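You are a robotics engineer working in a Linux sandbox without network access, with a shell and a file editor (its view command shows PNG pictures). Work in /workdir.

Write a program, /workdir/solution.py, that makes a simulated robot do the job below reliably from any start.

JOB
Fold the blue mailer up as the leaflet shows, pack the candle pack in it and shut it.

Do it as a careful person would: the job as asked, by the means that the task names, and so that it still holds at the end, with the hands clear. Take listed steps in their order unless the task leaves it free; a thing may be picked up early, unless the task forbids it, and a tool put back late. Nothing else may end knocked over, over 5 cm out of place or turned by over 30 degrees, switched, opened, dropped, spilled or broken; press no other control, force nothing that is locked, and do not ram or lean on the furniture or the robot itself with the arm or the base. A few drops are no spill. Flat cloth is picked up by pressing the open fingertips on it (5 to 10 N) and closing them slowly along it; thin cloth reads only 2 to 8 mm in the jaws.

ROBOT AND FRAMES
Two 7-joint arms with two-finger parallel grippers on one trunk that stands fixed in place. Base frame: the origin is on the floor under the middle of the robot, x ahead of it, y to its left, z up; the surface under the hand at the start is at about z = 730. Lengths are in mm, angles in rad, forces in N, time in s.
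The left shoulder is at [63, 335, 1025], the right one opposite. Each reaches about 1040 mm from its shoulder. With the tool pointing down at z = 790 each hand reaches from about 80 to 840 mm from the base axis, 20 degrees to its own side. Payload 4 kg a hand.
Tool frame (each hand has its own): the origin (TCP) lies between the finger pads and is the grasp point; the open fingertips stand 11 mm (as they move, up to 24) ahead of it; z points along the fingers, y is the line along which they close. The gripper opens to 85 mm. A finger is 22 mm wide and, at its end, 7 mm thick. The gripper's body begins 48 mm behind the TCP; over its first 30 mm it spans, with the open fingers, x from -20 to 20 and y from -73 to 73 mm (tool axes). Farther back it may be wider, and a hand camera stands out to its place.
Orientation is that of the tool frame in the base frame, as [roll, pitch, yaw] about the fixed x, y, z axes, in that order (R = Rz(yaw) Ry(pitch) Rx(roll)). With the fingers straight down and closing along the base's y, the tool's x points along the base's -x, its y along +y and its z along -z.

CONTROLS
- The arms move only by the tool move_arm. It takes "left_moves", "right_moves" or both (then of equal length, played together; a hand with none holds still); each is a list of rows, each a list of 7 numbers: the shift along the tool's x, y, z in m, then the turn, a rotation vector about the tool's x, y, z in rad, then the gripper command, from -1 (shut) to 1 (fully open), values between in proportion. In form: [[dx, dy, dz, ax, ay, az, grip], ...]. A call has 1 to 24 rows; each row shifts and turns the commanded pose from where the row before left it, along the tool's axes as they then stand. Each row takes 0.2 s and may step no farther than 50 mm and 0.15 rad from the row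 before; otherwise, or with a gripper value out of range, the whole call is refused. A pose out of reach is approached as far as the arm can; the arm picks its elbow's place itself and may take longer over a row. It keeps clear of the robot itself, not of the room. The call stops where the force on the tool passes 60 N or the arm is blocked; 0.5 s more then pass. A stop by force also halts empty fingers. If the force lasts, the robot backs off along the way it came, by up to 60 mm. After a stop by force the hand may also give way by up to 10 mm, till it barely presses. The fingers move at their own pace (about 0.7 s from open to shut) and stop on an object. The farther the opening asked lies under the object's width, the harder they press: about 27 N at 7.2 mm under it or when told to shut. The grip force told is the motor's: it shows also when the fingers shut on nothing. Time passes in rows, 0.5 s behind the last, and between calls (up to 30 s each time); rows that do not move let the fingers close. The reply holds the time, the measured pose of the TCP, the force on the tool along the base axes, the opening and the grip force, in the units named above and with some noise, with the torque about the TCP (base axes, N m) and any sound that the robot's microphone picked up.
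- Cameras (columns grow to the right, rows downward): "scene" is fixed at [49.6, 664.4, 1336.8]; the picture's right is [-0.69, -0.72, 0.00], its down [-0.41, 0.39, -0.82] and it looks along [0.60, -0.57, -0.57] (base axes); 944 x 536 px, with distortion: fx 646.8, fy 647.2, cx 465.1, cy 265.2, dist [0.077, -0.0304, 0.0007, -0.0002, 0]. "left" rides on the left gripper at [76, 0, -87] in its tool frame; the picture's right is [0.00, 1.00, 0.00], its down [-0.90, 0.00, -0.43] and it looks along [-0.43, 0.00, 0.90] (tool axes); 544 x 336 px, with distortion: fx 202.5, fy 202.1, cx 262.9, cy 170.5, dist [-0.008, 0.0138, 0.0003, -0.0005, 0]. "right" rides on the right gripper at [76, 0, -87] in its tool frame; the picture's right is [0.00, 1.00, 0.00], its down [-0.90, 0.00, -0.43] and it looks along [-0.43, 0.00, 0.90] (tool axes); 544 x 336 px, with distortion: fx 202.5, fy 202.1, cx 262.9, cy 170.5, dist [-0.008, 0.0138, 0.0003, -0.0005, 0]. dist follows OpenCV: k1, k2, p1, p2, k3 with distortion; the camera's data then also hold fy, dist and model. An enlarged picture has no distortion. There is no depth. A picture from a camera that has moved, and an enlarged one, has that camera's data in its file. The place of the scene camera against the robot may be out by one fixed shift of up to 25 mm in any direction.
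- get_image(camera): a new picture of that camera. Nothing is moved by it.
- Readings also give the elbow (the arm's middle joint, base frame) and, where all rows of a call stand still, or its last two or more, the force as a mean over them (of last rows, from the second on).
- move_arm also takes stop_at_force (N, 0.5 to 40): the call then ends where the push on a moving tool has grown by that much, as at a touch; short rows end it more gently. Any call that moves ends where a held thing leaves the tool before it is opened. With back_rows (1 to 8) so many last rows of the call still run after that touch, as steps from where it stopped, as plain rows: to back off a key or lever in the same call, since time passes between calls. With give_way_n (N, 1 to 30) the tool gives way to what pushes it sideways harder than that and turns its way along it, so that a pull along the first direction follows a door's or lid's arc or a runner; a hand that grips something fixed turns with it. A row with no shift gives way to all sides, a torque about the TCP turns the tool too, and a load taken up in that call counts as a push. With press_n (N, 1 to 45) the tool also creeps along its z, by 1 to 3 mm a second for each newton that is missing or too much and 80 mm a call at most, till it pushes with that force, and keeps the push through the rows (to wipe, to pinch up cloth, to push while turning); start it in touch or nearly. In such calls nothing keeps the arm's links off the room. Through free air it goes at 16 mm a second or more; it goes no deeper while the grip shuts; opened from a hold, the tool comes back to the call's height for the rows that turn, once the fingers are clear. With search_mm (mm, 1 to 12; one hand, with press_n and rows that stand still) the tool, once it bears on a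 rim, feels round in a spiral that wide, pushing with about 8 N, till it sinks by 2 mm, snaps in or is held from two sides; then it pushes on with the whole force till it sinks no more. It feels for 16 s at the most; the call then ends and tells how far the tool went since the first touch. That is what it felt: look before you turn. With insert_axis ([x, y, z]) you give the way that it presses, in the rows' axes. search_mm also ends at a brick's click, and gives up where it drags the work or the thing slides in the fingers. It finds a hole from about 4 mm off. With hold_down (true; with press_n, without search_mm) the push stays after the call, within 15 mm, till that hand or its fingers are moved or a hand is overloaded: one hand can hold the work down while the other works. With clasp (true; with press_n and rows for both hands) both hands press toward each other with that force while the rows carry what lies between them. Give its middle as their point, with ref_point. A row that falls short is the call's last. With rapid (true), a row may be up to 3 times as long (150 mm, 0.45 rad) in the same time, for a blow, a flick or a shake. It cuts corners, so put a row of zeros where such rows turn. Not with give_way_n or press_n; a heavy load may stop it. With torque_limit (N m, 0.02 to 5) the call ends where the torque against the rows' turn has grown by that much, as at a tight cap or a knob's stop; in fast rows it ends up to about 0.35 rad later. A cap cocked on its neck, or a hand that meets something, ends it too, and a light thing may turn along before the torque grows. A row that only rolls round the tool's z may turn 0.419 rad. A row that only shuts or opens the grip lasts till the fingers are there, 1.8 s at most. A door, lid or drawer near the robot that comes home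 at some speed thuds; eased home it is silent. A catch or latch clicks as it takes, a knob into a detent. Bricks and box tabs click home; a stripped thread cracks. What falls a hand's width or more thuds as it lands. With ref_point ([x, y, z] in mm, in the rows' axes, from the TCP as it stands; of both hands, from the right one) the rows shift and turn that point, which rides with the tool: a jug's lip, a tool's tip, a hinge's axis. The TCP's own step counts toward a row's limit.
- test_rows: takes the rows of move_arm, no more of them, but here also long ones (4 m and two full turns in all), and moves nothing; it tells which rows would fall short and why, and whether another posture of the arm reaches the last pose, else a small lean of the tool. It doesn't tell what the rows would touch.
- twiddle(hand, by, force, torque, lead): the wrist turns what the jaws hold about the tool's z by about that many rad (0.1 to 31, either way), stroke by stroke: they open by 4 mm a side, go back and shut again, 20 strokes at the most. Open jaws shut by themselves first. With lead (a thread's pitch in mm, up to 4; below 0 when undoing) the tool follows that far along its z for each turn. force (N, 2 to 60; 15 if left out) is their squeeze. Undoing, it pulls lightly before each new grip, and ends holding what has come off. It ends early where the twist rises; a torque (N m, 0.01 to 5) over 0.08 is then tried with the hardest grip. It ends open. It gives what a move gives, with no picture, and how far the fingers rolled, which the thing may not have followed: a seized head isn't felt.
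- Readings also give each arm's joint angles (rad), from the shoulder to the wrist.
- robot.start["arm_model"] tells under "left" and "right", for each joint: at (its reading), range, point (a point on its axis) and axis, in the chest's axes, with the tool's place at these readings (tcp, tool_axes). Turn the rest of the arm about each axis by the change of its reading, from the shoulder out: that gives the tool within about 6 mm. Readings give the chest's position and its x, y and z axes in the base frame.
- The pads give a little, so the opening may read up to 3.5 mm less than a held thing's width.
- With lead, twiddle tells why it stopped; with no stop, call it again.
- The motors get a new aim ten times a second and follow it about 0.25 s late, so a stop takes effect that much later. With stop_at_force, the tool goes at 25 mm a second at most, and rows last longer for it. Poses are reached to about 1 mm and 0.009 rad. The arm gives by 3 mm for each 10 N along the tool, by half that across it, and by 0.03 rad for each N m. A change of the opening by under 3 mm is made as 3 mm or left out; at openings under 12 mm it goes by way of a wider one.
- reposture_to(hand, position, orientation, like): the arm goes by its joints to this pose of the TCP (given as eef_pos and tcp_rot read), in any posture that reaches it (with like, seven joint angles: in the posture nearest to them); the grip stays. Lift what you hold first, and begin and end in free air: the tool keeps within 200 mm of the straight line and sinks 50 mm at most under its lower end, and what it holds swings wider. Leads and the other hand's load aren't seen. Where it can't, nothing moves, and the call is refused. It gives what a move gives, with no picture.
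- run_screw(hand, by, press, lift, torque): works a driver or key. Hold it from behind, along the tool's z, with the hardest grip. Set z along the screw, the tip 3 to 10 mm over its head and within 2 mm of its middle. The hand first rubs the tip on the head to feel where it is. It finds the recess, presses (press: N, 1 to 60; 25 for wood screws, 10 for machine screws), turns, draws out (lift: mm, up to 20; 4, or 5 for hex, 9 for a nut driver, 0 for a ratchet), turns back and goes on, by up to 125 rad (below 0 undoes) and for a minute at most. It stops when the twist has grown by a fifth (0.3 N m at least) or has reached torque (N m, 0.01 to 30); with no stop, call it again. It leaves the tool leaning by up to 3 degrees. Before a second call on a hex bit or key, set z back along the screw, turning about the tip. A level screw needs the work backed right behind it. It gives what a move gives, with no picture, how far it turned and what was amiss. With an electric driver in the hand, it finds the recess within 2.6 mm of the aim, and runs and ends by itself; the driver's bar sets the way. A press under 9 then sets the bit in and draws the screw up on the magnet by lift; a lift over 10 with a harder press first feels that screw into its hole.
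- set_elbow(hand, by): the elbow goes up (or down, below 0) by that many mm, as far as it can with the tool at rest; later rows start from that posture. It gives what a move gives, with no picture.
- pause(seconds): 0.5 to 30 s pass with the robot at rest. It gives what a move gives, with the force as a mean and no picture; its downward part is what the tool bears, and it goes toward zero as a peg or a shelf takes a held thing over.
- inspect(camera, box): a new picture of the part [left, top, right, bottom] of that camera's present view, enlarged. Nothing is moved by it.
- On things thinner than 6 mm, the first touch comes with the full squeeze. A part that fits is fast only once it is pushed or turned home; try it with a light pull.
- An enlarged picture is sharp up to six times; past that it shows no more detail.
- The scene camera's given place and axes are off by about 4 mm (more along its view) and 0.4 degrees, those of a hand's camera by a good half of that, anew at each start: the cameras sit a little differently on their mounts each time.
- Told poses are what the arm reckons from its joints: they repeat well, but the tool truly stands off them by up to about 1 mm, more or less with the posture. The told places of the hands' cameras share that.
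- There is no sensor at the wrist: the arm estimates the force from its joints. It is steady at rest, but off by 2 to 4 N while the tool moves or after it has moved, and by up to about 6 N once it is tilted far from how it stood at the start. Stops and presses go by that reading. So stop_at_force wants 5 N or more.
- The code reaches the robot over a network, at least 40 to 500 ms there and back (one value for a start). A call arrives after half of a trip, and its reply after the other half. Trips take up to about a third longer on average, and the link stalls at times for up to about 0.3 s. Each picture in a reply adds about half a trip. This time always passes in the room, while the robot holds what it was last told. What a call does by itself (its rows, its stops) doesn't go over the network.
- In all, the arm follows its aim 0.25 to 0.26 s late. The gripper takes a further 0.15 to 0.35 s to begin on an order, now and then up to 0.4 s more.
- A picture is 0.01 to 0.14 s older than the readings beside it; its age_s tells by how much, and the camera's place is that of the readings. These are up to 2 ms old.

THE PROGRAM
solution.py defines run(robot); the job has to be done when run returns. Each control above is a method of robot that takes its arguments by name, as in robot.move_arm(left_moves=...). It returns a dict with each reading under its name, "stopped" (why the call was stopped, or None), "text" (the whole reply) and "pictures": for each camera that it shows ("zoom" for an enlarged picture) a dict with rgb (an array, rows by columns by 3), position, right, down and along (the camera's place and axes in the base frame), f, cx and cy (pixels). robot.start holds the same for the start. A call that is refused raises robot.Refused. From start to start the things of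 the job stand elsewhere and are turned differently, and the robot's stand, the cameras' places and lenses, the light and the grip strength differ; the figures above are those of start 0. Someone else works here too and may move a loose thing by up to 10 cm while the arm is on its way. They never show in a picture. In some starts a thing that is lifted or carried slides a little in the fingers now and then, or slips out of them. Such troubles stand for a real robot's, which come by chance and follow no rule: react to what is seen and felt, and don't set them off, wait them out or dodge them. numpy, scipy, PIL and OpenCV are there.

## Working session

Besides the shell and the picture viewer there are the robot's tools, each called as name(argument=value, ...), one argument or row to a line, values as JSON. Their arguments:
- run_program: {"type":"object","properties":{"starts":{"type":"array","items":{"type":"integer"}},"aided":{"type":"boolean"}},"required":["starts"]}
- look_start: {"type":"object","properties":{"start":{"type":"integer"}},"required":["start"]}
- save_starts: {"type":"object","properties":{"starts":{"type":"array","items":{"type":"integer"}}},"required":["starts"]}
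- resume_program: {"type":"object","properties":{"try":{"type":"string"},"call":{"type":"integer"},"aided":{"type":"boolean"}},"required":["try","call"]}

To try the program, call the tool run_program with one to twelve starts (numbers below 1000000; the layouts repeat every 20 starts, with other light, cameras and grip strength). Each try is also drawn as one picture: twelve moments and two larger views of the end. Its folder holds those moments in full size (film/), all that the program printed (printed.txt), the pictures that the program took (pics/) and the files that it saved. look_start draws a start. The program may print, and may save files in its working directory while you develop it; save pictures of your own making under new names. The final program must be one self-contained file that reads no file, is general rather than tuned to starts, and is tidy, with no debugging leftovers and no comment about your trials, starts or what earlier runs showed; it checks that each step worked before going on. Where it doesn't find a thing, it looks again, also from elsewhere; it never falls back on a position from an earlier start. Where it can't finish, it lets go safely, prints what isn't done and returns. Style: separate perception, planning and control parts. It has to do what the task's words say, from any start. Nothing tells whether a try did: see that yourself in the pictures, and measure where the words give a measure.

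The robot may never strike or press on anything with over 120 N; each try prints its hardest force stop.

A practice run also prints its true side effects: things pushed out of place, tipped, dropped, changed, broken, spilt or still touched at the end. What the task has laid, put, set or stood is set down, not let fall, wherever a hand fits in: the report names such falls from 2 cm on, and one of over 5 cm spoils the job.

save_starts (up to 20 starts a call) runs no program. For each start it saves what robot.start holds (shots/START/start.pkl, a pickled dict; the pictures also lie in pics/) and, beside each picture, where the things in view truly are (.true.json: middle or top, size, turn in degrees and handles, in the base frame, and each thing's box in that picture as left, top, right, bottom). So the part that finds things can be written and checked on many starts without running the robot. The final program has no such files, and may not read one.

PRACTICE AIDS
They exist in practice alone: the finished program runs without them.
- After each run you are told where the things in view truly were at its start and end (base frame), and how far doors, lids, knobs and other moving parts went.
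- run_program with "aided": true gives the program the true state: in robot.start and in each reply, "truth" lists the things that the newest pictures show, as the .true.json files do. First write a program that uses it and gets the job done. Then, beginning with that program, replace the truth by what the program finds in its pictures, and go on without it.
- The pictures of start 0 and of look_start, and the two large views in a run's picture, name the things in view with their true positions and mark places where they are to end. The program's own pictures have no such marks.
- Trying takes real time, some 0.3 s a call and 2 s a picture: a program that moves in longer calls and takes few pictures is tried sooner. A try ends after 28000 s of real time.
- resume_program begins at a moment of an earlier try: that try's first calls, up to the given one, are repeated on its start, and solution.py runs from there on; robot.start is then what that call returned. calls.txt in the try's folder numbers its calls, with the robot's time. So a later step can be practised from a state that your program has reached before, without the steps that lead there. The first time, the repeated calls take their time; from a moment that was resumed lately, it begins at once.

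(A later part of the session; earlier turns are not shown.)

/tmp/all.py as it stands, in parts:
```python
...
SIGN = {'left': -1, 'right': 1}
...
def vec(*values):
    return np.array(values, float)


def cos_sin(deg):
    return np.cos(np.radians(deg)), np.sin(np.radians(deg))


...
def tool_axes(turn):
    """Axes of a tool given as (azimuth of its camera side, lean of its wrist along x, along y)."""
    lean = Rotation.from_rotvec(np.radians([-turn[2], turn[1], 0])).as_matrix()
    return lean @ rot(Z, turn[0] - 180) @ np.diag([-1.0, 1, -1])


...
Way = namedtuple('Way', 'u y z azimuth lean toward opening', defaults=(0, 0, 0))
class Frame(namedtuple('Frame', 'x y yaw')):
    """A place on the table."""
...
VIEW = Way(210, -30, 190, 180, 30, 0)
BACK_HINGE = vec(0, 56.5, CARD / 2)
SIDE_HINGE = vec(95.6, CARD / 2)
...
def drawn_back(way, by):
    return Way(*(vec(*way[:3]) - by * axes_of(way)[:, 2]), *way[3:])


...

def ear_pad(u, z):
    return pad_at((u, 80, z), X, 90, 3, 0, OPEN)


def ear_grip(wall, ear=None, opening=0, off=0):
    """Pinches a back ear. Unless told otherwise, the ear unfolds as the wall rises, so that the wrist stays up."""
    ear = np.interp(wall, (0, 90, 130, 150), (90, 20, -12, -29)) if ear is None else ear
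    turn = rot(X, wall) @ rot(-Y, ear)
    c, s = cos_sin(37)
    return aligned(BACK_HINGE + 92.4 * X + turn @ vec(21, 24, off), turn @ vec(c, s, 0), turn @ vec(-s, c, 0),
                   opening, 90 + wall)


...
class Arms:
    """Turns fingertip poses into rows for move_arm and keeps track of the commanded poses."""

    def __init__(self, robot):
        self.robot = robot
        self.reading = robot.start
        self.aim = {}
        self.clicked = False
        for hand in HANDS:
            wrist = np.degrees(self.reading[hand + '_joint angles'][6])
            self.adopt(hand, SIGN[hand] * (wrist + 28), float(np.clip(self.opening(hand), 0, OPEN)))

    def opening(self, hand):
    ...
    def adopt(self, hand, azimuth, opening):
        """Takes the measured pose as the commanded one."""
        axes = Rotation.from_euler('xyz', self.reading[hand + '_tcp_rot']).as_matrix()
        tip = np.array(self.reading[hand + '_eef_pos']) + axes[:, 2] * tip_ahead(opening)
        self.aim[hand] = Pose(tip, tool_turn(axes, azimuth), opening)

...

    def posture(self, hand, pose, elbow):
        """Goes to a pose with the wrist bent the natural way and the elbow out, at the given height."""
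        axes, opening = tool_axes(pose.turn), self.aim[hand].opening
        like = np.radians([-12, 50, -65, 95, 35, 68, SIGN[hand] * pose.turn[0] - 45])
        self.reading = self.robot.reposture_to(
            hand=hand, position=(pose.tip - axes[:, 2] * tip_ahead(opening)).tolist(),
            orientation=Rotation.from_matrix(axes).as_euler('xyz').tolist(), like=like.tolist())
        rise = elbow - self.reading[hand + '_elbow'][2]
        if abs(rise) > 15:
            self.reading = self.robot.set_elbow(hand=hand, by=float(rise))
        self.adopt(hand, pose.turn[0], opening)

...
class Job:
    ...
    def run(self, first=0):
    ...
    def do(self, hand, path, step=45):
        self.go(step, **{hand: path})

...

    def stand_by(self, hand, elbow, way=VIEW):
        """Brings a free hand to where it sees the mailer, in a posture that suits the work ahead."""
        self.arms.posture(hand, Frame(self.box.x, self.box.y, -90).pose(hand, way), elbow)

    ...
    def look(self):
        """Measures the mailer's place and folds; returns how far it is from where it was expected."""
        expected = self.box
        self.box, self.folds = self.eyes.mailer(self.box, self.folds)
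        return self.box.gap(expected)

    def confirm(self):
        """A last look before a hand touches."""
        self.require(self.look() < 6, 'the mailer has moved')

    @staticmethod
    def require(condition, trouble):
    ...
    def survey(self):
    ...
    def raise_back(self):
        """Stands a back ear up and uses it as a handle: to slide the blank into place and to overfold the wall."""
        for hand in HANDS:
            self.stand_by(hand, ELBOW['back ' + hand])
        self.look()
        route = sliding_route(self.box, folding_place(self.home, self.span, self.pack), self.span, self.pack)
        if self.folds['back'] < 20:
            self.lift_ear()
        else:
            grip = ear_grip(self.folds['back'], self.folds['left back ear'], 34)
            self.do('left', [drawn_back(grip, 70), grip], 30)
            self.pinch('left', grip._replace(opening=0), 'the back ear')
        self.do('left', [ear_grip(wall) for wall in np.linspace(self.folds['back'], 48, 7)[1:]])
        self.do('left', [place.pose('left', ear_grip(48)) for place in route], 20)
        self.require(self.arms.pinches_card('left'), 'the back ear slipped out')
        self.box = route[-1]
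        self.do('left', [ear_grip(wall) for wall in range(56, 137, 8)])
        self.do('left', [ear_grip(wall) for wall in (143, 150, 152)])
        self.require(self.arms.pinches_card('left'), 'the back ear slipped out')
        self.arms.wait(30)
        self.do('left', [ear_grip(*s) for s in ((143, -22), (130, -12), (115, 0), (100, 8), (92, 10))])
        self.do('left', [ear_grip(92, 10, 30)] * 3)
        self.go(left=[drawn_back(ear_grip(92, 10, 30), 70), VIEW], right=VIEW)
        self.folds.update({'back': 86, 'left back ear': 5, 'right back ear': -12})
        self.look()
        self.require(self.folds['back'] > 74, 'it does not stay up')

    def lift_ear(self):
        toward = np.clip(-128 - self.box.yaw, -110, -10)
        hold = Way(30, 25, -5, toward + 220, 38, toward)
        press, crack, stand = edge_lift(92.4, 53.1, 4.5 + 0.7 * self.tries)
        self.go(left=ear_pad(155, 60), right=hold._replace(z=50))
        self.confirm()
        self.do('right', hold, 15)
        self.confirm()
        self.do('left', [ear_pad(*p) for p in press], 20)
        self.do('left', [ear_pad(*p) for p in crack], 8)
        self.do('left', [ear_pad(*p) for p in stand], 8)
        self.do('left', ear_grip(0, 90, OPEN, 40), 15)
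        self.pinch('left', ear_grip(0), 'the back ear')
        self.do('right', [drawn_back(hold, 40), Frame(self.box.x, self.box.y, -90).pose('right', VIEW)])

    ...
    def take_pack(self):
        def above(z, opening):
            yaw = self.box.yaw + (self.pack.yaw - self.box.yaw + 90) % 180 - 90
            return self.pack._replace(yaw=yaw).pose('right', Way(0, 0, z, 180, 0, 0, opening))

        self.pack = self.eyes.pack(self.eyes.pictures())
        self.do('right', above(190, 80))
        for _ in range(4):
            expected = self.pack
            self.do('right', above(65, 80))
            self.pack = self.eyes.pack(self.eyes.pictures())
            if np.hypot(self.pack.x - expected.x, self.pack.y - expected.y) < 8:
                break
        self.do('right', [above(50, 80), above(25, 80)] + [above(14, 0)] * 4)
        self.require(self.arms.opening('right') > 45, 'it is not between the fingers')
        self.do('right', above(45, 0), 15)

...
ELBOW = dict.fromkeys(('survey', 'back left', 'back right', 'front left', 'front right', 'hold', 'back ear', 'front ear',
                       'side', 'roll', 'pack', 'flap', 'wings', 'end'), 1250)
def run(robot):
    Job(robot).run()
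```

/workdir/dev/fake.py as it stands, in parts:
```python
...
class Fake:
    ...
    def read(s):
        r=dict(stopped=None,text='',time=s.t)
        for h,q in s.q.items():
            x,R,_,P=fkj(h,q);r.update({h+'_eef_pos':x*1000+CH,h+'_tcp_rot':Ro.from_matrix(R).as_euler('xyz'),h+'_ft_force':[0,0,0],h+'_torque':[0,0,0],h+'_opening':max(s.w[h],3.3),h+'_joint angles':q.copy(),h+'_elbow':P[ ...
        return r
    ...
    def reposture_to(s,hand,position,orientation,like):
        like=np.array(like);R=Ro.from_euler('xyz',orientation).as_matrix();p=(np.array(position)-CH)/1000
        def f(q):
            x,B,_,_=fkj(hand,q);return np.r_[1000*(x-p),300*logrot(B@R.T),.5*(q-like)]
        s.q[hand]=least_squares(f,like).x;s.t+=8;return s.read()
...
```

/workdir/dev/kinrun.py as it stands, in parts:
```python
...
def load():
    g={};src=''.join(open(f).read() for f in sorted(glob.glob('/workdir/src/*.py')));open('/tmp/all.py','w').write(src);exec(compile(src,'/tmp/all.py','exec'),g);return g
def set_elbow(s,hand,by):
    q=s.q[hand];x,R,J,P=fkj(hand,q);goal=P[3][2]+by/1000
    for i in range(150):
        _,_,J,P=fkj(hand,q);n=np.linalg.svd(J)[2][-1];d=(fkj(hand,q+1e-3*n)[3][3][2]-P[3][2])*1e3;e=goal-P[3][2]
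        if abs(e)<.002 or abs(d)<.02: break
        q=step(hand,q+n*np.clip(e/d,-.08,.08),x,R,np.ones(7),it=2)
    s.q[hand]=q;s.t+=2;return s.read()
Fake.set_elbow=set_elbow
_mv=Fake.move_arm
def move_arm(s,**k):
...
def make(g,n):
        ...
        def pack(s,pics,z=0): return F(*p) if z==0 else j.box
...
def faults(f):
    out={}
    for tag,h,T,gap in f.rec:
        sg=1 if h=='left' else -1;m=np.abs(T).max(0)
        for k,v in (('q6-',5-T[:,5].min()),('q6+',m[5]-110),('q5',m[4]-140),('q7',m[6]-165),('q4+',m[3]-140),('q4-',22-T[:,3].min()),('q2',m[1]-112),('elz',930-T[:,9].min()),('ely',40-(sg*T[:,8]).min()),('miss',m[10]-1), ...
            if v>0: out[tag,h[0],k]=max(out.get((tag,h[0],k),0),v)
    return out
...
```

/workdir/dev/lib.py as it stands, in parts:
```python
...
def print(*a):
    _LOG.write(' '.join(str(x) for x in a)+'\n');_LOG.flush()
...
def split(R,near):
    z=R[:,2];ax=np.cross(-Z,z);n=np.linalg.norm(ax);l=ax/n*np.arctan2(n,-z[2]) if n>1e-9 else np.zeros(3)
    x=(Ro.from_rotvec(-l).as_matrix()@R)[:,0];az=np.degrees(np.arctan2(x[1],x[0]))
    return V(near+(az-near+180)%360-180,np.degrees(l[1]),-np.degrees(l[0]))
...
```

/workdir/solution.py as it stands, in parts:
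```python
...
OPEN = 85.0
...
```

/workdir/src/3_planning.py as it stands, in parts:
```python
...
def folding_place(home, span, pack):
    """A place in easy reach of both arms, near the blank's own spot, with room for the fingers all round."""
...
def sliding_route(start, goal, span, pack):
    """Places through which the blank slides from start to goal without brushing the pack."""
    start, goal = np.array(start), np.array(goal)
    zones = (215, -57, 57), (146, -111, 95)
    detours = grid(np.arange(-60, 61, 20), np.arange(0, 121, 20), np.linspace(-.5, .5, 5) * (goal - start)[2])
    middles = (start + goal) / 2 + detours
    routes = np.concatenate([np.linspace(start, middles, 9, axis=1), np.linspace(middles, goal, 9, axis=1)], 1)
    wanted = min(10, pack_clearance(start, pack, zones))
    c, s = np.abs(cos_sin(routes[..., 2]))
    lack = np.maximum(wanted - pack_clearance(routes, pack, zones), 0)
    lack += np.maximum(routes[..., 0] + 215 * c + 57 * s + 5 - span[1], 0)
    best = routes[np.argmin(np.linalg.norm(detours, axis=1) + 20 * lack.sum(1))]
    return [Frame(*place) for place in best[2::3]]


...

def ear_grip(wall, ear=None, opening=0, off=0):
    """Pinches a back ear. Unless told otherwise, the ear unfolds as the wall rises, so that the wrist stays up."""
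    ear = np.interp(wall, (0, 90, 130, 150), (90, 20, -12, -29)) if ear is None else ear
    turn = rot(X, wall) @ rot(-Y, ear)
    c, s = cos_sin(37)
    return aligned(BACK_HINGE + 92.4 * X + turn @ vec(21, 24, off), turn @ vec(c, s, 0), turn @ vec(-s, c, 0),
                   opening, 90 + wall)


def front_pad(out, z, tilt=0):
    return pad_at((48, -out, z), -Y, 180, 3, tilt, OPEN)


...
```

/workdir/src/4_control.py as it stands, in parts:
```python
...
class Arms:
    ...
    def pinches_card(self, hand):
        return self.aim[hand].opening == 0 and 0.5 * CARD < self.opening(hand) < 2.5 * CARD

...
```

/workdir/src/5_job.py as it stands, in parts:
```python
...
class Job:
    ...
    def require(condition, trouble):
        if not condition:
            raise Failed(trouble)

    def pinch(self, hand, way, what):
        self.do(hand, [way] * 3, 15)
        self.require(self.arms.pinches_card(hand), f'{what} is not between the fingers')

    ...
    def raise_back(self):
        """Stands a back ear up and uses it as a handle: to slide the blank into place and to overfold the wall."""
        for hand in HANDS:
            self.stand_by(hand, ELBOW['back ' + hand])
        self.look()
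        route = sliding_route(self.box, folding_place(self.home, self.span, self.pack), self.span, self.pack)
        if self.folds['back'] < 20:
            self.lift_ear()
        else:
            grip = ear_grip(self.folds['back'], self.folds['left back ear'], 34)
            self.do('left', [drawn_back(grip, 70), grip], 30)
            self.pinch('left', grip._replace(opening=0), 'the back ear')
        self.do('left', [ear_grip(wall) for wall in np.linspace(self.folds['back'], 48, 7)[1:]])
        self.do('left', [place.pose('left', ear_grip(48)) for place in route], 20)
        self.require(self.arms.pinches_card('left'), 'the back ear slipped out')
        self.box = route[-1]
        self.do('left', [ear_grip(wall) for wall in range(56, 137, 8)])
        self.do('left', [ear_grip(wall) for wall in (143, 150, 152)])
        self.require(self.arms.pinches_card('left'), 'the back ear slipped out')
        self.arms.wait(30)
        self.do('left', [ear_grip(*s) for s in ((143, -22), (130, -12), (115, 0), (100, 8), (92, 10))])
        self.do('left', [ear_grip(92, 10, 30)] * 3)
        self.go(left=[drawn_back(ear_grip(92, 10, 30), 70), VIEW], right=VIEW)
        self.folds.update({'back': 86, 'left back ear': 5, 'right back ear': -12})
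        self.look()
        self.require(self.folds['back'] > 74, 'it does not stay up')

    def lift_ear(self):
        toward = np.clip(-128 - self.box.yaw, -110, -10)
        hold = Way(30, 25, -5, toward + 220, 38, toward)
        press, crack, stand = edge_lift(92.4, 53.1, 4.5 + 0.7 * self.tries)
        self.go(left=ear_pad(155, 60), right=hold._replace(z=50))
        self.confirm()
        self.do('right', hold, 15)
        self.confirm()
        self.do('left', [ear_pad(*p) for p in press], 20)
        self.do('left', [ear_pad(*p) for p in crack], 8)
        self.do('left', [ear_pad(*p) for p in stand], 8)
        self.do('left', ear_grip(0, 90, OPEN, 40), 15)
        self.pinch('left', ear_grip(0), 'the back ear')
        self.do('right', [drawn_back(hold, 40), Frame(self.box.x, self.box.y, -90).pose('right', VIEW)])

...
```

```bash
cd /workdir && python3 - <<'E'
import re
def sub(f,a,b,n=1):
    s=open(f).read(); assert s.count(a)>=1,(f,a); open(f,'w').write(s.replace(a,b) if n==0 else s.replace(a,b,n))
P='src/3_planning.py';J='src/5_job.py';C='src/4_control.py'
sub(P,"(0, 90, 130, 150), (90, 20, -12, -29)","(0, 40, 90, 130, 150), (90, 84, 20, -12, -29)")
sub(P,"def ear_pad(u, z):","""def blank_hold(box):
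    \"\"\"The right hand's fingertips on the base, leaning the way that leaves its arm neither folded nor stretched.\"\"\"
    def strain(way):
        pose = box.pose('right', way)
        return abs(np.linalg.norm(pose.tip - 330 * tool_axes(pose.turn)[:, 2] - RIGHT_SHOULDER) - 430)

    return min((Way(30, 25, -5, toward + 220, 38, toward) for toward in range(-110, -9, 10)), key=strain)


def ear_pad(u, z):""")
sub(P,"BACK_HINGE = ","RIGHT_SHOULDER = vec(63, -335, 1025)\nBACK_HINGE = ")
sub(J,"""        toward = np.clip(-128 - self.box.yaw, -110, -10)
        hold = Way(30, 25, -5, toward + 220, 38, toward)
""","        hold = blank_hold(self.box)\n")
sub(J,"np.linspace(self.folds['back'], 48, 7)","np.linspace(self.folds['back'], 42, 6)")
sub(J,"ear_grip(48)","ear_grip(42)")
sub(J,"range(56, 137, 8)","range(48, 137, 8)")
sub(J,"""        def above(z, opening):
            yaw = self.box.yaw + (self.pack.yaw - self.box.yaw + 90) % 180 - 90
            return self.pack._replace(yaw=yaw).pose('right', Way(0, 0, z, 180, 0, 0, opening))
""","""        def above(z, opening, lean=0):
            yaw = self.box.yaw + (self.pack.yaw - self.box.yaw + 90) % 180 - 90
            return self.pack._replace(yaw=yaw).pose('right', Way(0, 0, z, 180, lean, -150 - yaw, opening))
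""")
sub(J,"above(190, 80))","above(150, 80, 15))")
s=open(J).read()
s=re.sub(r", ELBOW\[[^\]]*\]","",s)
s=re.sub(r"ELBOW = dict.*?1250\)\n\n\n","",s,flags=re.S)
s=s.replace("def stand_by(self, hand, elbow, way=VIEW):","def stand_by(self, hand, way=VIEW):").replace(".pose(hand, way), elbow)",".pose(hand, way))")
open(J,'w').write(s)
sub(C,"""    def posture(self, hand, pose, elbow):
        \"\"\"Goes to a pose with the wrist bent the natural way and the elbow out, at the given height.\"\"\"""","""    def posture(self, hand, pose):
        \"\"\"Goes to a pose with the wrist bent the natural way and the elbow out and low.\"\"\"""")
sub(C,"rise = elbow - ","rise = self.ELBOW_HEIGHT - ")
sub(C,"commanded poses.\"\"\"\n","commanded poses.\"\"\"\n\n    ELBOW_HEIGHT = 1130\n")
sub(C,"[-12, 50, -65, 95, 35, 68, SIGN[hand] * pose.turn[0] - 45]","[-15, 62, -80, 95, 50, 78, SIGN[hand] * pose.turn[0] - 45]")
E
cat > dev/scan.py <<'E'
import sys; sys.path.insert(0,'/workdir/dev')
from kinrun import *
import collections, multiprocessing as mp, io, contextlib
def one(n):
    g={};exec(compile(open('/tmp/all.py').read(),'/tmp/all.py','exec'),g)
    f,j=make(g,n)
    with contextlib.redirect_stdout(io.StringIO()): j.run()
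    return n,faults(f),f.t,f.post
if __name__=='__main__':
    load(); N=list(map(int,sys.argv[1:])) or range(20)
    with mp.Pool(2) as p: R=p.map(one,N)
    A=collections.defaultdict(list)
    for n,F,t,_ in R:
        for k,v in F.items(): A[k].append(f'{n}:{v:.0f}')
    for k,v in sorted(A.items(),key=lambda t:int(t[0][0].split(':')[1])): print(*k,' '.join(v))
    print('t',R[0][2]);Q=np.vstack([r[3] for r in R]);print('postures',len(Q)/len(R),np.median(Q,0),Q.min(0),Q.max(0))
E
python3 - <<'E'
s=open('/workdir/dev/kinrun.py').read()
s=s.replace("s.q[hand]=q;s.t+=2;return s.read()","s.q[hand]=q;s.t+=2;s.post=getattr(s,'post',[])+[np.r_[np.degrees(q[:6]),np.degrees(q[6])-s.az,by]];return s.read()")
s=s.replace("_mv=Fake.move_arm","_rp=Fake.reposture_to\ndef reposture_to(s,**k):\n    s.az=np.degrees(k['like'][6])+45;return _rp(s,**k)\nFake.reposture_to=reposture_to\n_mv=Fake.move_arm")
open('/workdir/dev/kinrun.py','w').write(s)
E
export OMP_NUM_THREADS=1 OPENBLAS_NUM_THREADS=1; time python3 dev/scan.py; grep -n "" /tmp/all.py | sed -n 1,1p
```

```text
survey:616 l q6+ 19:3
raise_back:634 l q6- 3:26
raise_back:634 l q7 3:8
raise_back:634 l q4+ 3:3
raise_back:634 l q6+ 12:5
raise_back:635 l q7 3:2
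raise_back:638 l elz 0:19 1:35 4:3 5:6 6:25 7:36 8:45 9:33 11:44 12:40 13:22 15:19 16:31 17:15 18:41 19:39
raise_back:638 l q6- 2:38 3:36 10:16 14:18
raise_back:638 l q5 2:18 10:18 14:21
raise_back:638 l miss 2:103
raise_back:639 l elz 0:9 1:29 6:16 7:30 8:43 9:27 11:44 12:34 13:13 15:9 16:24 17:5 18:38 19:46
raise_back:639 l q6- 2:31 3:22 10:9 14:10
raise_back:639 l q5 2:24 10:27 14:29
raise_back:642 l elz 0:18 1:35 4:0 5:4 6:24 7:36 8:45 9:32 11:46 12:40 13:21 15:17 16:31 17:14 18:41 19:45
raise_back:642 l q6- 2:49 3:46 10:30 14:31
raise_back:642 l q5 2:22 10:25 14:27
raise_back:643 l q6- 2:49 3:46 10:30 14:31
raise_back:643 l q5 2:5
raise_back:644 l q6- 2:87 3:68 10:61 14:62
raise_back:644 l q5 2:26 3:12 10:17 14:19
lift_ear:652 l q7 3:14
lift_ear:656 l q7 3:22
lift_ear:657 l q7 3:22
lift_ear:658 l q7 3:22
lift_ear:659 l q6- 3:23
lift_ear:659 l q7 3:6
lift_ear:659 l q6+ 9:1 12:8
lift_ear:659 l q4- 12:2
lift_ear:660 l q6- 3:30
lift_ear:660 l q4+ 3:3
lift_ear:660 l q6+ 9:3 12:16
lift_ear:660 l q4- 12:26
lift_ear:660 l miss 12:2
turn_ears:697 l q6+ 8:1 19:9
turn_ears:697 l q4- 19:2
turn_ears:698 r elz 18:0
turn_ears:701 r q4+ 2:3 5:1
straighten_back:754 l q4- 2:2
crease_flap:826 r q5 0:25 1:25 2:25 3:25 4:25 5:25 6:25 7:22 8:25 9:22 10:25 11:24 12:25 13:24 14:25 15:25 16:23 17:25 18:25 19:21
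crease_flap:828 r q5 0:13 1:13 2:13 3:13 4:13 5:13 6:13 7:11 8:13 9:11 10:13 11:13 12:13 13:13 14:13 15:13 16:12 17:13 18:13 19:10
enter_flap:866 l q4+ 7:2 9:1 16:0 19:5
t 582.8
postures 24.0 [ -45.   76. -108.  104.   58.   79.  -58.  -83.] [ -79.   76. -122.   87.   45.   73. -105. -182.] [ -19.   76. -104.  131.   72.   90.  -28.  -26.]
1:"""Folds the blue mailer, packs the candle pack in it and shuts the lid.
real	0m36.333s
user	1m7.858s
sys	0m0.481s
```

View /workdir/runs/041_start4/film.png

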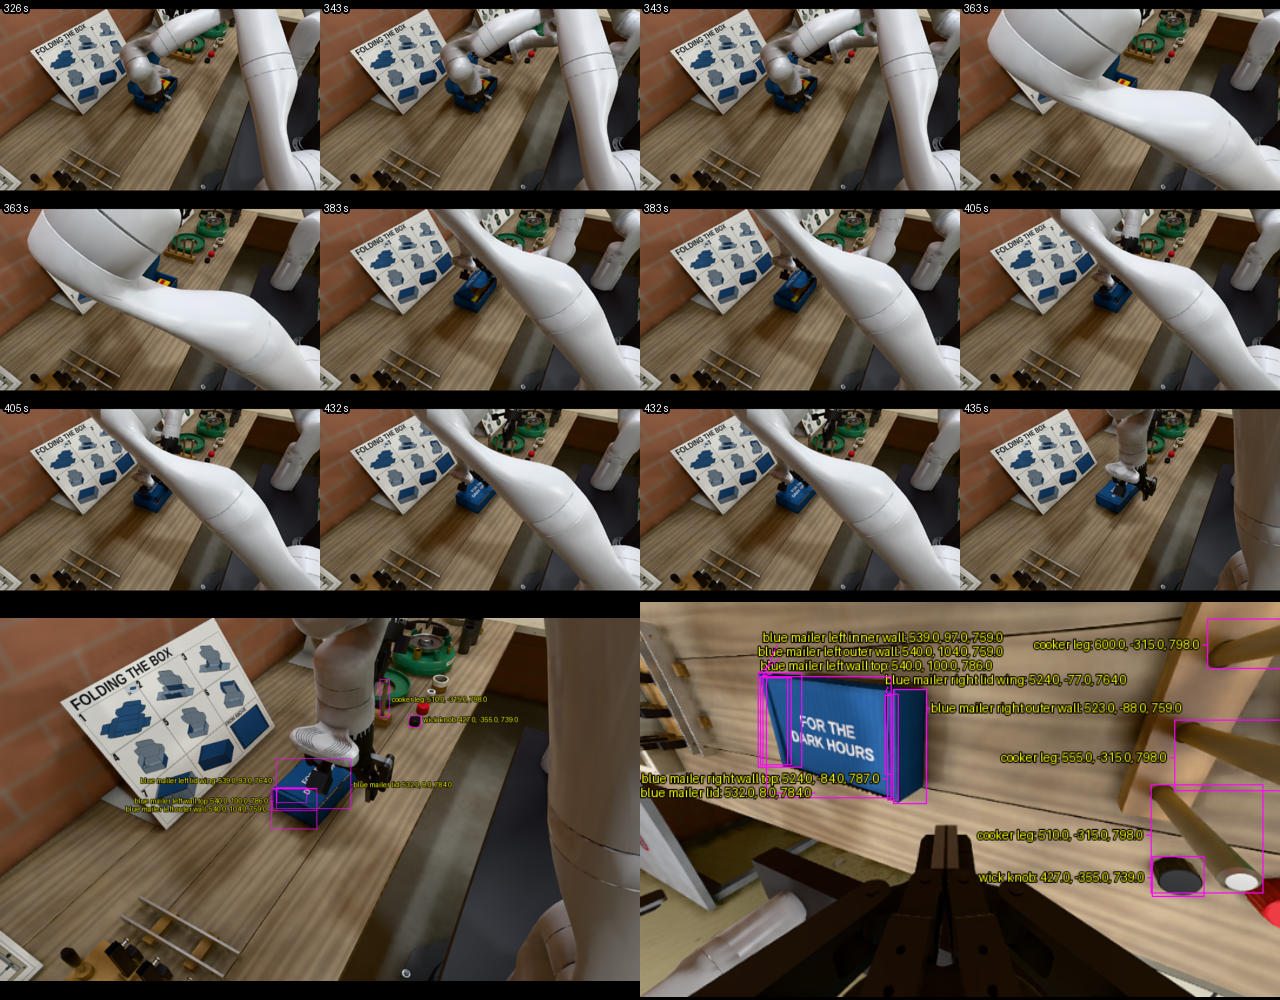

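```bash
cd /workdir && python3 - <<'E'
import json,glob
for n in (0,2):
    seen={}
    for f in glob.glob(f'shots/{n}/pics/*.true.json'):
        d=json.load(open(f))
        for t in (d if isinstance(d,list) else d.get('things',d)):
            if 'mailer' not in t['name']: seen[t['name'],str(t.get('centre'))]=t
    for t in seen.values(): print(n,t['name'],t.get('centre'),t.get('size'),t.get('foot_top_z'))
E
```

```text
0 candle pack [626.0, -89.0, 748.0] [150.0, 55.0, 36.0] [730.0, 766.0]
0 cooker leg [510.0, -215.0, 798.0] [12.0, 12.0, 125.0] [736.0, 861.0]
0 cooker leg [555.0, -215.0, 798.0] [12.0, 12.0, 125.0] [736.0, 861.0]
0 cooker leg [600.0, -215.0, 798.0] [12.0, 12.0, 125.0] [736.0, 861.0]
0 cooker leg [645.0, -215.0, 798.0] [12.0, 12.0, 125.0] [736.0, 861.0]
0 wick knob [427.0, -255.0, 739.0] [30.0, 30.0, 19.0] [730.0, 749.0]
0 link bar [562.0, 513.0, 748.0] [4.0, 216.0, 24.0] [736.0, 760.0]
2 candle pack [567.0, -274.0, 748.0] [150.0, 55.0, 36.0] [730.0, 766.0]
2 cooker leg [505.0, -365.0, 798.0] [12.0, 12.0, 125.0] [736.0, 861.0]
2 cooker leg [460.0, -365.0, 798.0] [12.0, 12.0, 125.0] [736.0, 861.0]
2 cooker leg [550.0, -365.0, 798.0] [12.0, 12.0, 125.0] [736.0, 861.0]
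2 cooker leg [595.0, -365.0, 798.0] [12.0, 12.0, 125.0] [736.0, 861.0]
```

```bash
cd /workdir && python3 - <<'E'
def sub(f,a,b,n=1):
    s=open(f).read(); assert s.count(a)>=1,(f,a); open(f,'w').write(s.replace(a,b) if n==0 else s.replace(a,b,n))
C='src/4_control.py';J='src/5_job.py'
sub(C,"[-15, 62, -80, 95, 50, 78, SIGN[hand] * pose.turn[0] - 45]","[-42, 74, -105, 104, 57, 79, SIGN[hand] * pose.turn[0] - 58]")
sub('dev/kinrun.py',"k['like'][6])+45","k['like'][6])+58")
sub('dev/kinrun.py',"930-T","870-T")
sub(C,"""        rise = self.ELBOW_HEIGHT - self.reading[hand + '_elbow'][2]
        if abs(rise) > 15:
            self.reading = self.robot.set_elbow(hand=hand, by=float(rise))
        self.adopt(hand, pose.turn[0], opening)
""","""        self.set_elbow(hand, self.ELBOW_HEIGHT)
        self.adopt(hand, pose.turn[0], opening)

    def set_elbow(self, hand, height):
        rise = height - self.reading[hand + '_elbow'][2]
        if abs(rise) > 15:
            self.reading = self.robot.set_elbow(hand=hand, by=float(rise))
""")
E
cat > /tmp/t1.py <<'E'
import sys; sys.path.insert(0,'/workdir/dev')
from kinrun import *
g=load();globals().update({k:g[k] for k in('Frame','ear_grip','VIEW','drawn_back')})
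for place in ((440,-30,-90),(490,0,-90),(460,60,-90),(500,120,-90),(450,150,-90),(500,200,-90)):
  for e0,e1 in ((1130,0),(1050,0),(1000,0),(1050,960),(1050,1000),(1300,0),(1300,1300)):
    f,j=make(g,4);j.box=Frame(*place);j.stand_by('left');j.do('left',ear_grip(42));j.arms.set_elbow('left',e0);n=len(f.rec)
    j.do('left',[ear_grip(w) for w in range(48,97,8)])
    if e1:j.arms.set_elbow('left',e1)
    j.do('left',[ear_grip(w) for w in range(104,153,8)])
    j.do('left', [ear_grip(*s) for s in ((143, -22), (130, -12), (115, 0), (100, 8), (92, 10))])
    j.do('left',[drawn_back(ear_grip(92, 10, 30), 70), VIEW])
    T=np.vstack([r[2] for r in f.rec[n:]]);print(place,e0,e1,'q6',T[:,5].min().round(),T[:,5].max().round(),'q5',abs(T[:,4]).max().round(),'q4',T[:,3].max().round(),'q7',abs(T[:,6]).max().round(),'q2',T[:,1].max().round(),'elz',T[:,9].min().round(),T[:,9].max().round())
E
sed -i 's/fr=\[f for f in inspect.stack(0) if f.filename==.\/tmp\/all.py. and f.function not in(\(.*\))\]\[0\]/fr=([f for f in inspect.stack(0) if f.filename=="\/tmp\/all.py" and f.function not in(\1)] or inspect.stack(0))[0]/' dev/kinrun.py; python3 /tmp/t1.py
```

```text
(440, -30, -90) 1130 0 q6 -49.0 72.0 q5 162.0 q4 131.0 q7 83.0 q2 91.0 elz 1027.0 1423.0
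(440, -30, -90) 1050 0 q6 26.0 87.0 q5 136.0 q4 131.0 q7 83.0 q2 105.0 elz 921.0 1192.0
(440, -30, -90) 1000 0 q6 44.0 97.0 q5 128.0 q4 131.0 q7 82.0 q2 116.0 elz 848.0 1126.0
(440, -30, -90) 1050 960 q6 19.0 87.0 q5 140.0 q4 131.0 q7 83.0 q2 105.0 elz 921.0 1218.0
(440, -30, -90) 1050 1000 q6 -51.0 87.0 q5 148.0 q4 131.0 q7 83.0 q2 105.0 elz 921.0 1425.0
(440, -30, -90) 1300 0 q6 -71.0 33.0 q5 134.0 q4 133.0 q7 77.0 q2 59.0 elz 1242.0 1423.0
(440, -30, -90) 1300 1300 q6 -67.0 33.0 q5 136.0 q4 133.0 q7 80.0 q2 58.0 elz 1247.0 1425.0
(490, 0, -90) 1130 0 q6 20.0 71.0 q5 119.0 q4 122.0 q7 72.0 q2 96.0 elz 987.0 1207.0
(490, 0, -90) 1050 0 q6 43.0 86.0 q5 115.0 q4 122.0 q7 73.0 q2 111.0 elz 881.0 1133.0
(490, 0, -90) 1000 0 q6 55.0 96.0 q5 114.0 q4 122.0 q7 73.0 q2 120.0 elz 822.0 1085.0
(490, 0, -90) 1050 960 q6 31.0 86.0 q5 117.0 q4 122.0 q7 73.0 q2 110.0 elz 889.0 1178.0
(490, 0, -90) 1050 1000 q6 24.0 86.0 q5 119.0 q4 122.0 q7 73.0 q2 110.0 elz 889.0 1198.0
(490, 0, -90) 1300 0 q6 -59.0 33.0 q5 145.0 q4 123.0 q7 86.0 q2 62.0 elz 1227.0 1413.0
(490, 0, -90) 1300 1300 q6 -62.0 33.0 q5 140.0 q4 124.0 q7 78.0 q2 59.0 elz 1241.0 1412.0
(460, 60, -90) 1130 0 q6 33.0 72.0 q5 108.0 q4 126.0 q7 78.0 q2 105.0 elz 922.0 1177.0
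(460, 60, -90) 1050 0 q6 53.0 87.0 q5 108.0 q4 126.0 q7 81.0 q2 116.0 elz 844.0 1113.0
(460, 60, -90) 1000 0 q6 64.0 96.0 q5 109.0 q4 126.0 q7 84.0 q2 124.0 elz 794.0 1069.0
(460, 60, -90) 1050 960 q6 34.0 87.0 q5 108.0 q4 126.0 q7 78.0 q2 114.0 elz 859.0 1177.0
(460, 60, -90) 1050 1000 q6 28.0 87.0 q5 109.0 q4 126.0 q7 78.0 q2 114.0 elz 859.0 1198.0
(460, 60, -90) 1300 0 q6 -63.0 34.0 q5 145.0 q4 127.0 q7 86.0 q2 59.0 elz 1242.0 1418.0
(460, 60, -90) 1300 1300 q6 -64.0 34.0 q5 143.0 q4 127.0 q7 84.0 q2 58.0 elz 1247.0 1417.0
(500, 120, -90) 1130 0 q6 47.0 84.0 q5 95.0 q4 116.0 q7 99.0 q2 114.0 elz 862.0 1124.0
(500, 120, -90) 1050 0 q6 62.0 92.0 q5 100.0 q4 116.0 q7 100.0 q2 121.0 elz 815.0 1077.0
(500, 120, -90) 1000 0 q6 72.0 98.0 q5 103.0 q4 116.0 q7 100.0 q2 126.0 elz 784.0 1043.0
(500, 120, -90) 1050 960 q6 42.0 86.0 q5 100.0 q4 116.0 q7 99.0 q2 118.0 elz 835.0 1172.0
(500, 120, -90) 1050 1000 q6 36.0 86.0 q5 100.0 q4 116.0 q7 101.0 q2 118.0 elz 835.0 1201.0
(500, 120, -90) 1300 0 q6 9.0 75.0 q5 88.0 q4 116.0 q7 100.0 q2 105.0 elz 925.0 1304.0
(500, 120, -90) 1300 1300 q6 9.0 71.0 q5 85.0 q4 117.0 q7 250.0 q2 97.0 elz 981.0 1398.0
(450, 150, -90) 1130 0 q6 49.0 85.0 q5 96.0 q4 124.0 q7 102.0 q2 116.0 elz 849.0 1122.0
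(450, 150, -90) 1050 0 q6 65.0 93.0 q5 99.0 q4 124.0 q7 102.0 q2 123.0 elz 800.0 1072.0
(450, 150, -90) 1000 0 q6 75.0 99.0 q5 101.0 q4 124.0 q7 102.0 q2 128.0 elz 769.0 1040.0
(450, 150, -90) 1050 960 q6 43.0 86.0 q5 99.0 q4 124.0 q7 103.0 q2 120.0 elz 821.0 1177.0
(450, 150, -90) 1050 1000 q6 37.0 86.0 q5 99.0 q4 124.0 q7 104.0 q2 120.0 elz 821.0 1208.0
(450, 150, -90) 1300 0 q6 7.0 77.0 q5 87.0 q4 124.0 q7 103.0 q2 107.0 elz 910.0 1302.0
(450, 150, -90) 1300 1300 q6 7.0 71.0 q5 81.0 q4 124.0 q7 256.0 q2 99.0 elz 965.0 1410.0
(500, 200, -90) 1130 0 q6 55.0 93.0 q5 86.0 q4 112.0 q7 114.0 q2 117.0 elz 840.0 1121.0
(500, 200, -90) 1050 0 q6 69.0 100.0 q5 93.0 q4 112.0 q7 113.0 q2 123.0 elz 802.0 1059.0
(500, 200, -90) 1000 0 q6 78.0 106.0 q5 97.0 q4 112.0 q7 113.0 q2 127.0 elz 778.0 1030.0
(500, 200, -90) 1050 960 q6 51.0 86.0 q5 93.0 q4 112.0 q7 118.0 q2 119.0 elz 824.0 1173.0
(500, 200, -90) 1050 1000 q6 45.0 86.0 q5 93.0 q4 112.0 q7 120.0 q2 119.0 elz 824.0 1207.0
(500, 200, -90) 1300 0 q6 20.0 82.0 q5 76.0 q4 113.0 q7 118.0 q2 106.0 elz 918.0 1299.0
(500, 200, -90) 1300 1300 q6 20.0 77.0 q5 62.0 q4 113.0 q7 235.0 q2 98.0 elz 971.0 1384.0
```

```bash
cd /workdir && python3 - <<'E'
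def sub(f,a,b,n=1):
    s=open(f).read(); assert s.count(a)>=1,(f,a); open(f,'w').write(s.replace(a,b) if n==0 else s.replace(a,b,n))
C='src/4_control.py';J='src/5_job.py';P='src/3_planning.py'
sub(P,"c, s = cos_sin(37)","c, s = cos_sin(SLANT)")
sub(P,"BACK_HINGE = ","SLANT = 25\nBACK_HINGE = ")
sub(J,"        self.box = route[-1]\n","        self.box = route[-1]\n        self.arms.set_elbow('left', E0 + 0.8 * self.box.y)\n")
sub(J,"        self.look()\n        route =","        self.look()\n        self.arms.set_elbow('left', max(1130, 1130 + E1 * (self.box.yaw + 60)))\n        route =")
open(J,'a').write("E0=1075;E1=1.5\n")
E
cat > /tmp/t1.py <<'E'
import sys; sys.path.insert(0,'/workdir/dev')
from kinrun import *
import collections, multiprocessing as mp, io, contextlib
def one(a):
    n,par=a
    g={};exec(compile(open('/tmp/all.py').read(),'/tmp/all.py','exec'),g);g.update(par)
    f,j=make(g,n);j.survey();f.rec=[];j.raise_back()
    return n,faults(f)
load()
for par in (dict(SLANT=25),dict(SLANT=25,E0=1040),dict(SLANT=25,E0=1040,E1=2.5),dict(SLANT=15,E0=1040),dict(SLANT=31,E0=1060)):
    with mp.Pool(2) as p: R=p.map(one,[(n,par) for n in range(20)])
    A=collections.defaultdict(dict)
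    for n,F in R:
        for (t,h,k),v in F.items(): d=A[t.split(':')[0],h,k];d[n]=max(d.get(n,0),v)
    print(par)
    for k,v in A.items(): print('  ',*k,' '.join(f'{n}:{x:.0f}' for n,x in v.items()))
E
export OMP_NUM_THREADS=1; python3 /tmp/t1.py
```

```text
{'SLANT': 25}
   raise_back l q6- 0:68 2:62 3:64 4:66 5:59 7:72 9:70 10:61 12:71 13:69 14:62 15:68 16:71 17:67 19:4
   raise_back l q5 0:23 2:13 3:37 4:23 5:14 7:22 9:27 10:23 12:24 13:23 14:26 15:23 16:22 17:23
   raise_back l q2 1:6 6:6 8:6 11:6 18:6 19:5
   raise_back l elz 1:35 6:37 8:35 11:35 18:34 19:28
   raise_back l miss 2:2 5:68 6:4
   lift_ear l q6- 3:12
   raise_back l q4+ 6:1 18:2
{'SLANT': 25, 'E0': 1040}
   raise_back l q2 0:6 1:7 2:6 4:6 5:7 6:7 7:6 8:7 9:6 11:7 12:6 13:6 15:6 16:6 17:6 18:7 19:6
   raise_back l elz 0:35 1:45 2:37 4:35 5:43 6:45 7:37 8:42 9:35 11:42 12:36 13:35 15:35 16:36 17:35 18:43 19:34
   lift_ear l q6- 3:12
   raise_back l q6- 3:65 10:63 14:64 19:4
   raise_back l q5 3:24 10:14 14:14
   raise_back l miss 4:0
   raise_back l q4+ 6:1 18:2
{'SLANT': 25, 'E0': 1040, 'E1': 2.5}
   raise_back l q2 0:6 1:7 2:6 4:6 5:7 6:7 7:6 8:7 9:6 11:7 12:6 13:6 15:6 16:6 17:6 18:7 19:6
   raise_back l elz 0:35 1:45 2:37 4:35 5:43 6:45 7:37 8:42 9:35 11:42 12:36 13:35 15:35 16:36 17:35 18:43 19:34
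   lift_ear l q6- 3:12
   raise_back l q6- 3:87 10:63 14:64 19:5
   raise_back l miss 4:0
   raise_back l q4+ 6:1 18:2
   raise_back l q5 10:14 14:14
{'SLANT': 15, 'E0': 1040}
   raise_back l q6- 0:65 1:69 2:57 3:196 4:63 5:63 6:67 7:69 8:76 9:67 10:58 11:76 12:68 13:66 14:59 15:65 16:68 17:64 18:72 19:136
   raise_back l q5 0:53 1:46 2:43 4:53 5:45 6:46 7:52 8:45 9:55 10:54 11:47 12:53 13:53 14:56 15:53 16:52 17:53 18:48
   raise_back l q4+ 1:7 6:9 8:5 11:3 13:2 14:5 16:0 18:12
   lift_ear l q6- 3:0
   raise_back l ely 3:41
   raise_back l q6+ 3:81 19:21
   raise_back l elz 3:6
   raise_back l q7 6:0 11:4
{'SLANT': 31, 'E0': 1060}
   raise_back l q2 0:3 1:5 2:3 4:2 5:4 6:5 7:3 8:4 9:3 11:4 12:3 13:3 15:3 16:3 17:2 18:4 19:3
   raise_back l elz 0:15 1:28 2:19 4:10 5:25 6:28 7:19 8:25 9:16 11:25 12:18 13:16 15:15 16:18 17:14 18:26 19:15
   lift_ear l q6- 3:18
   lift_ear l q4+ 3:1
   raise_back l q6- 3:15
   raise_back l q4+ 3:0
   lift_ear l q6+ 12:2
```

```bash
cd /workdir && python3 - <<'E'
def sub(f,a,b,n=1):
    s=open(f).read(); assert s.count(a)>=1,(f,a); open(f,'w').write(s.replace(a,b) if n==0 else s.replace(a,b,n))
C='src/4_control.py';J='src/5_job.py';P='src/3_planning.py'
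sub(P,"cos_sin(SLANT)","cos_sin(slant)")
sub(P,"SLANT = 25\n","")
sub(P,"opening=0, off=0):\n    \"\"\"Pinches a back ear.","opening=0, off=0, slant=40):\n    \"\"\"Pinches a back ear.")
sub(P,"(215, -57, 57), (146, -111, 95)","(215, -57, 57), (146, -111, 125)")
sub(P,"def front_pad(","""def ear_handle(wall, opening=0, off=0):
    \"\"\"Pinches a standing back ear with the hand near upright, which suits the arm however the blank lies.\"\"\"
    return ear_grip(wall, 90, opening, off, SLANT)


def front_pad(""")
s=open(J).read()
a=s.index("        route = sliding_route(");b=s.index("        self.do('left', [ear_grip(wall) for wall in (143")
s=s[:a]+"""        route = sliding_route(self.box, folding_place(self.home, self.span, self.pack), self.span, self.pack)
        self.lift_ear()
        self.do('left', [ear_handle(wall) for wall in (10, 20, 28)])
        self.do('left', [place.pose('left', ear_handle(wall)) for place, wall in zip(route, np.linspace(30, 44, 6))], 20)
        self.require(self.arms.pinches_card('left'), 'the back ear slipped out')
        self.box = route[-1]
        self.do('left', [ear_handle(32), ear_handle(22)] + [ear_handle(22, 13)] * 3 + [ear_grip(22, 90, 13)], 20)
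        self.arms.set_elbow('left', E0 + 0.8 * self.box.y)
        self.pinch('left', ear_grip(22, 90), 'the back ear')
        self.do('left', [ear_grip(wall) for wall in range(32, 137, 8)])
"""+s[b:]
s=s.replace("ear_grip(0, 90, OPEN, 40)","ear_handle(0, OPEN, 40)").replace("self.pinch('left', ear_grip(0), ","self.pinch('left', ear_handle(0), ").replace("E0=1075;","SLANT=15;E0=1075;")
open(J,'w').write(s)
E
sed -i 's/^for par in .*/for par in (dict(),dict(E1=.8,E0=1110),dict(E1=0,E0=1140),dict(SLANT=8,E1=1.2,E0=1110)):/' /tmp/t1.py
export OMP_NUM_THREADS=1; python3 /tmp/t1.py
```

```text
{}
   lift_ear l q6- 3:0
   raise_back l q6- 3:95 19:29
   raise_back l q7 3:1
{'E1': 0.8, 'E0': 1110}
   lift_ear l q7 3:4
   lift_ear l q6- 3:0
   raise_back l q6- 3:88 19:30
   raise_back l q7 3:3
   raise_back l miss 3:1 19:4
{'E1': 0, 'E0': 1140}
   lift_ear l q7 3:19
   raise_back l q7 3:9
   raise_back l miss 3:1 19:0
   raise_back l q6- 3:2 10:62 14:63
   raise_back l q5 10:20 14:27
{'SLANT': 8, 'E1': 1.2, 'E0': 1110}
   raise_back l q5 3:12 8:104 11:9 18:2 19:66
   raise_back l q7 3:11 8:105 19:5
   raise_back l q6- 3:88 11:82 19:86
   raise_back l q6+ 8:318
   raise_back l q4+ 8:136 18:0
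   raise_back l miss 8:786 18:23
```

```bash
cd /workdir && cat > /tmp/t2.py <<'E'
import sys; sys.path.insert(0,'/workdir/dev')
from kinrun import *
g=load();g.update(eval(sys.argv[2]) if sys.argv[2:] else {})
for n in map(int,sys.argv[1].split(',')):
    f,j=make(g,n);j.survey();f.rec=[];j.raise_back();print(n,np.array(j.box))
    for tag,h,T,gap in f.rec[:13]:
        if h=='left':
            for r in T[[len(T)//2,-1]] if len(T)>12 else T[-1:]: print('  ',tag,r[:7],r[7:10],r[11:])
E
python3 /tmp/t2.py 3,8 "dict(E1=.8)"
```

```text
3 [500. 128. -85.]
   lift_ear:659 [-28.  31. -64. 128.  32.  33. -68.] [ 242.  436. 1389.] [ 338.  229. 1173.]
   lift_ear:659 [  36.   29.  -14.  126.   22.   26. -164.] [ 229.  214. 1392.] [ 289.   84. 1112.]
   lift_ear:663 [  40.   39.   -7.  126.   27.   15. -167.] [ 266.  165. 1353.] [ 303.   86. 1051.]
   lift_ear:664 [  35.   35.  -12.  124.   25.   22. -164.] [ 260.  199. 1371.] [ 315.   87. 1082.]
   lift_ear:664 [  41.   38.   -7.  127.   27.   15. -169.] [ 260.  164. 1356.] [ 295.   85. 1053.]
   lift_ear:665 [  29.   36.  -14.  119.   25.   26. -159.] [ 275.  216. 1368.] [ 347.   90. 1090.]
   lift_ear:666 [   9.   40.  -25.  127.   24.    8. -147.] [ 324.  295. 1351.] [ 357.  175. 1062.]
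   lift_ear:667 [  13.   35.  -24.  133.   23.    5. -150.] [ 296.  281. 1370.] [ 317.  174. 1075.]
   raise_back:638 [  41.   40.  -12.  109.   21.   45. -164.] [ 264.  157. 1350.] [ 335.    1. 1086.]
   raise_back:639 [  32.   37.   -8.  120.   56.   33. -133.] [ 280.  202. 1360.] [ 359.  102. 1072.]
   raise_back:639 [  16.   38.   -5.  125.  125.   17. -147.] [ 311.  262. 1355.] [ 390.  211. 1055.]
   raise_back:642 [  29.   63.   46.   68.  140.  -83. -168.] [ 392.  153. 1213.] [ 665.  235. 1080.]
   raise_back:644 [  34.   68.   60.   69.  128.  -90. -162.] [ 390.  118. 1177.] [ 665.  235. 1079.]
8 [470. 166. -95.]
   lift_ear:659 [-56.  55. -84. 118.  51.  57. -23.] [ 240.  618. 1273.] [ 408.  375. 1167.]
   lift_ear:659 [-29.  47. -57. 117.  54.  45. -79.] [ 321.  483. 1318.] [ 436.  274. 1112.]
   lift_ear:663 [-22.  53. -48. 117.  63.  38. -87.] [ 366.  459. 1284.] [ 440.  261. 1051.]
   lift_ear:664 [-22.  50. -52. 115.  58.  43. -84.] [ 353.  459. 1298.] [ 444.  250. 1082.]
   lift_ear:664 [-23.  52. -48. 118.  63.  38. -87.] [ 360.  466. 1287.] [ 437.  269. 1053.]
   lift_ear:665 [-18.  51. -53. 112.  56.  45. -85.] [ 364.  438. 1295.] [ 455.  219. 1090.]
   lift_ear:666 [-20.  62. -56.  96.  44.  62. -70.] [ 406.  461. 1226.] [ 540.  229. 1062.]
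   lift_ear:667 [-25.  60. -57.  99.  44.  62. -67.] [ 384.  492. 1240.] [ 530.  268. 1075.]
   raise_back:638 [  -9.   40.  -42.  127.   77.   35. -113.] [ 324.  378. 1349.] [ 365.  211. 1087.]
   raise_back:639 [ -17.   45.  -39.  129.  123.   33. -121.] [ 339.  422. 1326.] [ 376.  267. 1055.]
   raise_back:642 [-12.  64. -45.  70.  36.  79. -28.] [ 426.  415. 1214.] [ 651.  243. 1078.]
   raise_back:644 [-12.  64. -45.  70.  36.  79. -28.] [ 426.  415. 1214.] [ 651.  243. 1078.]
```

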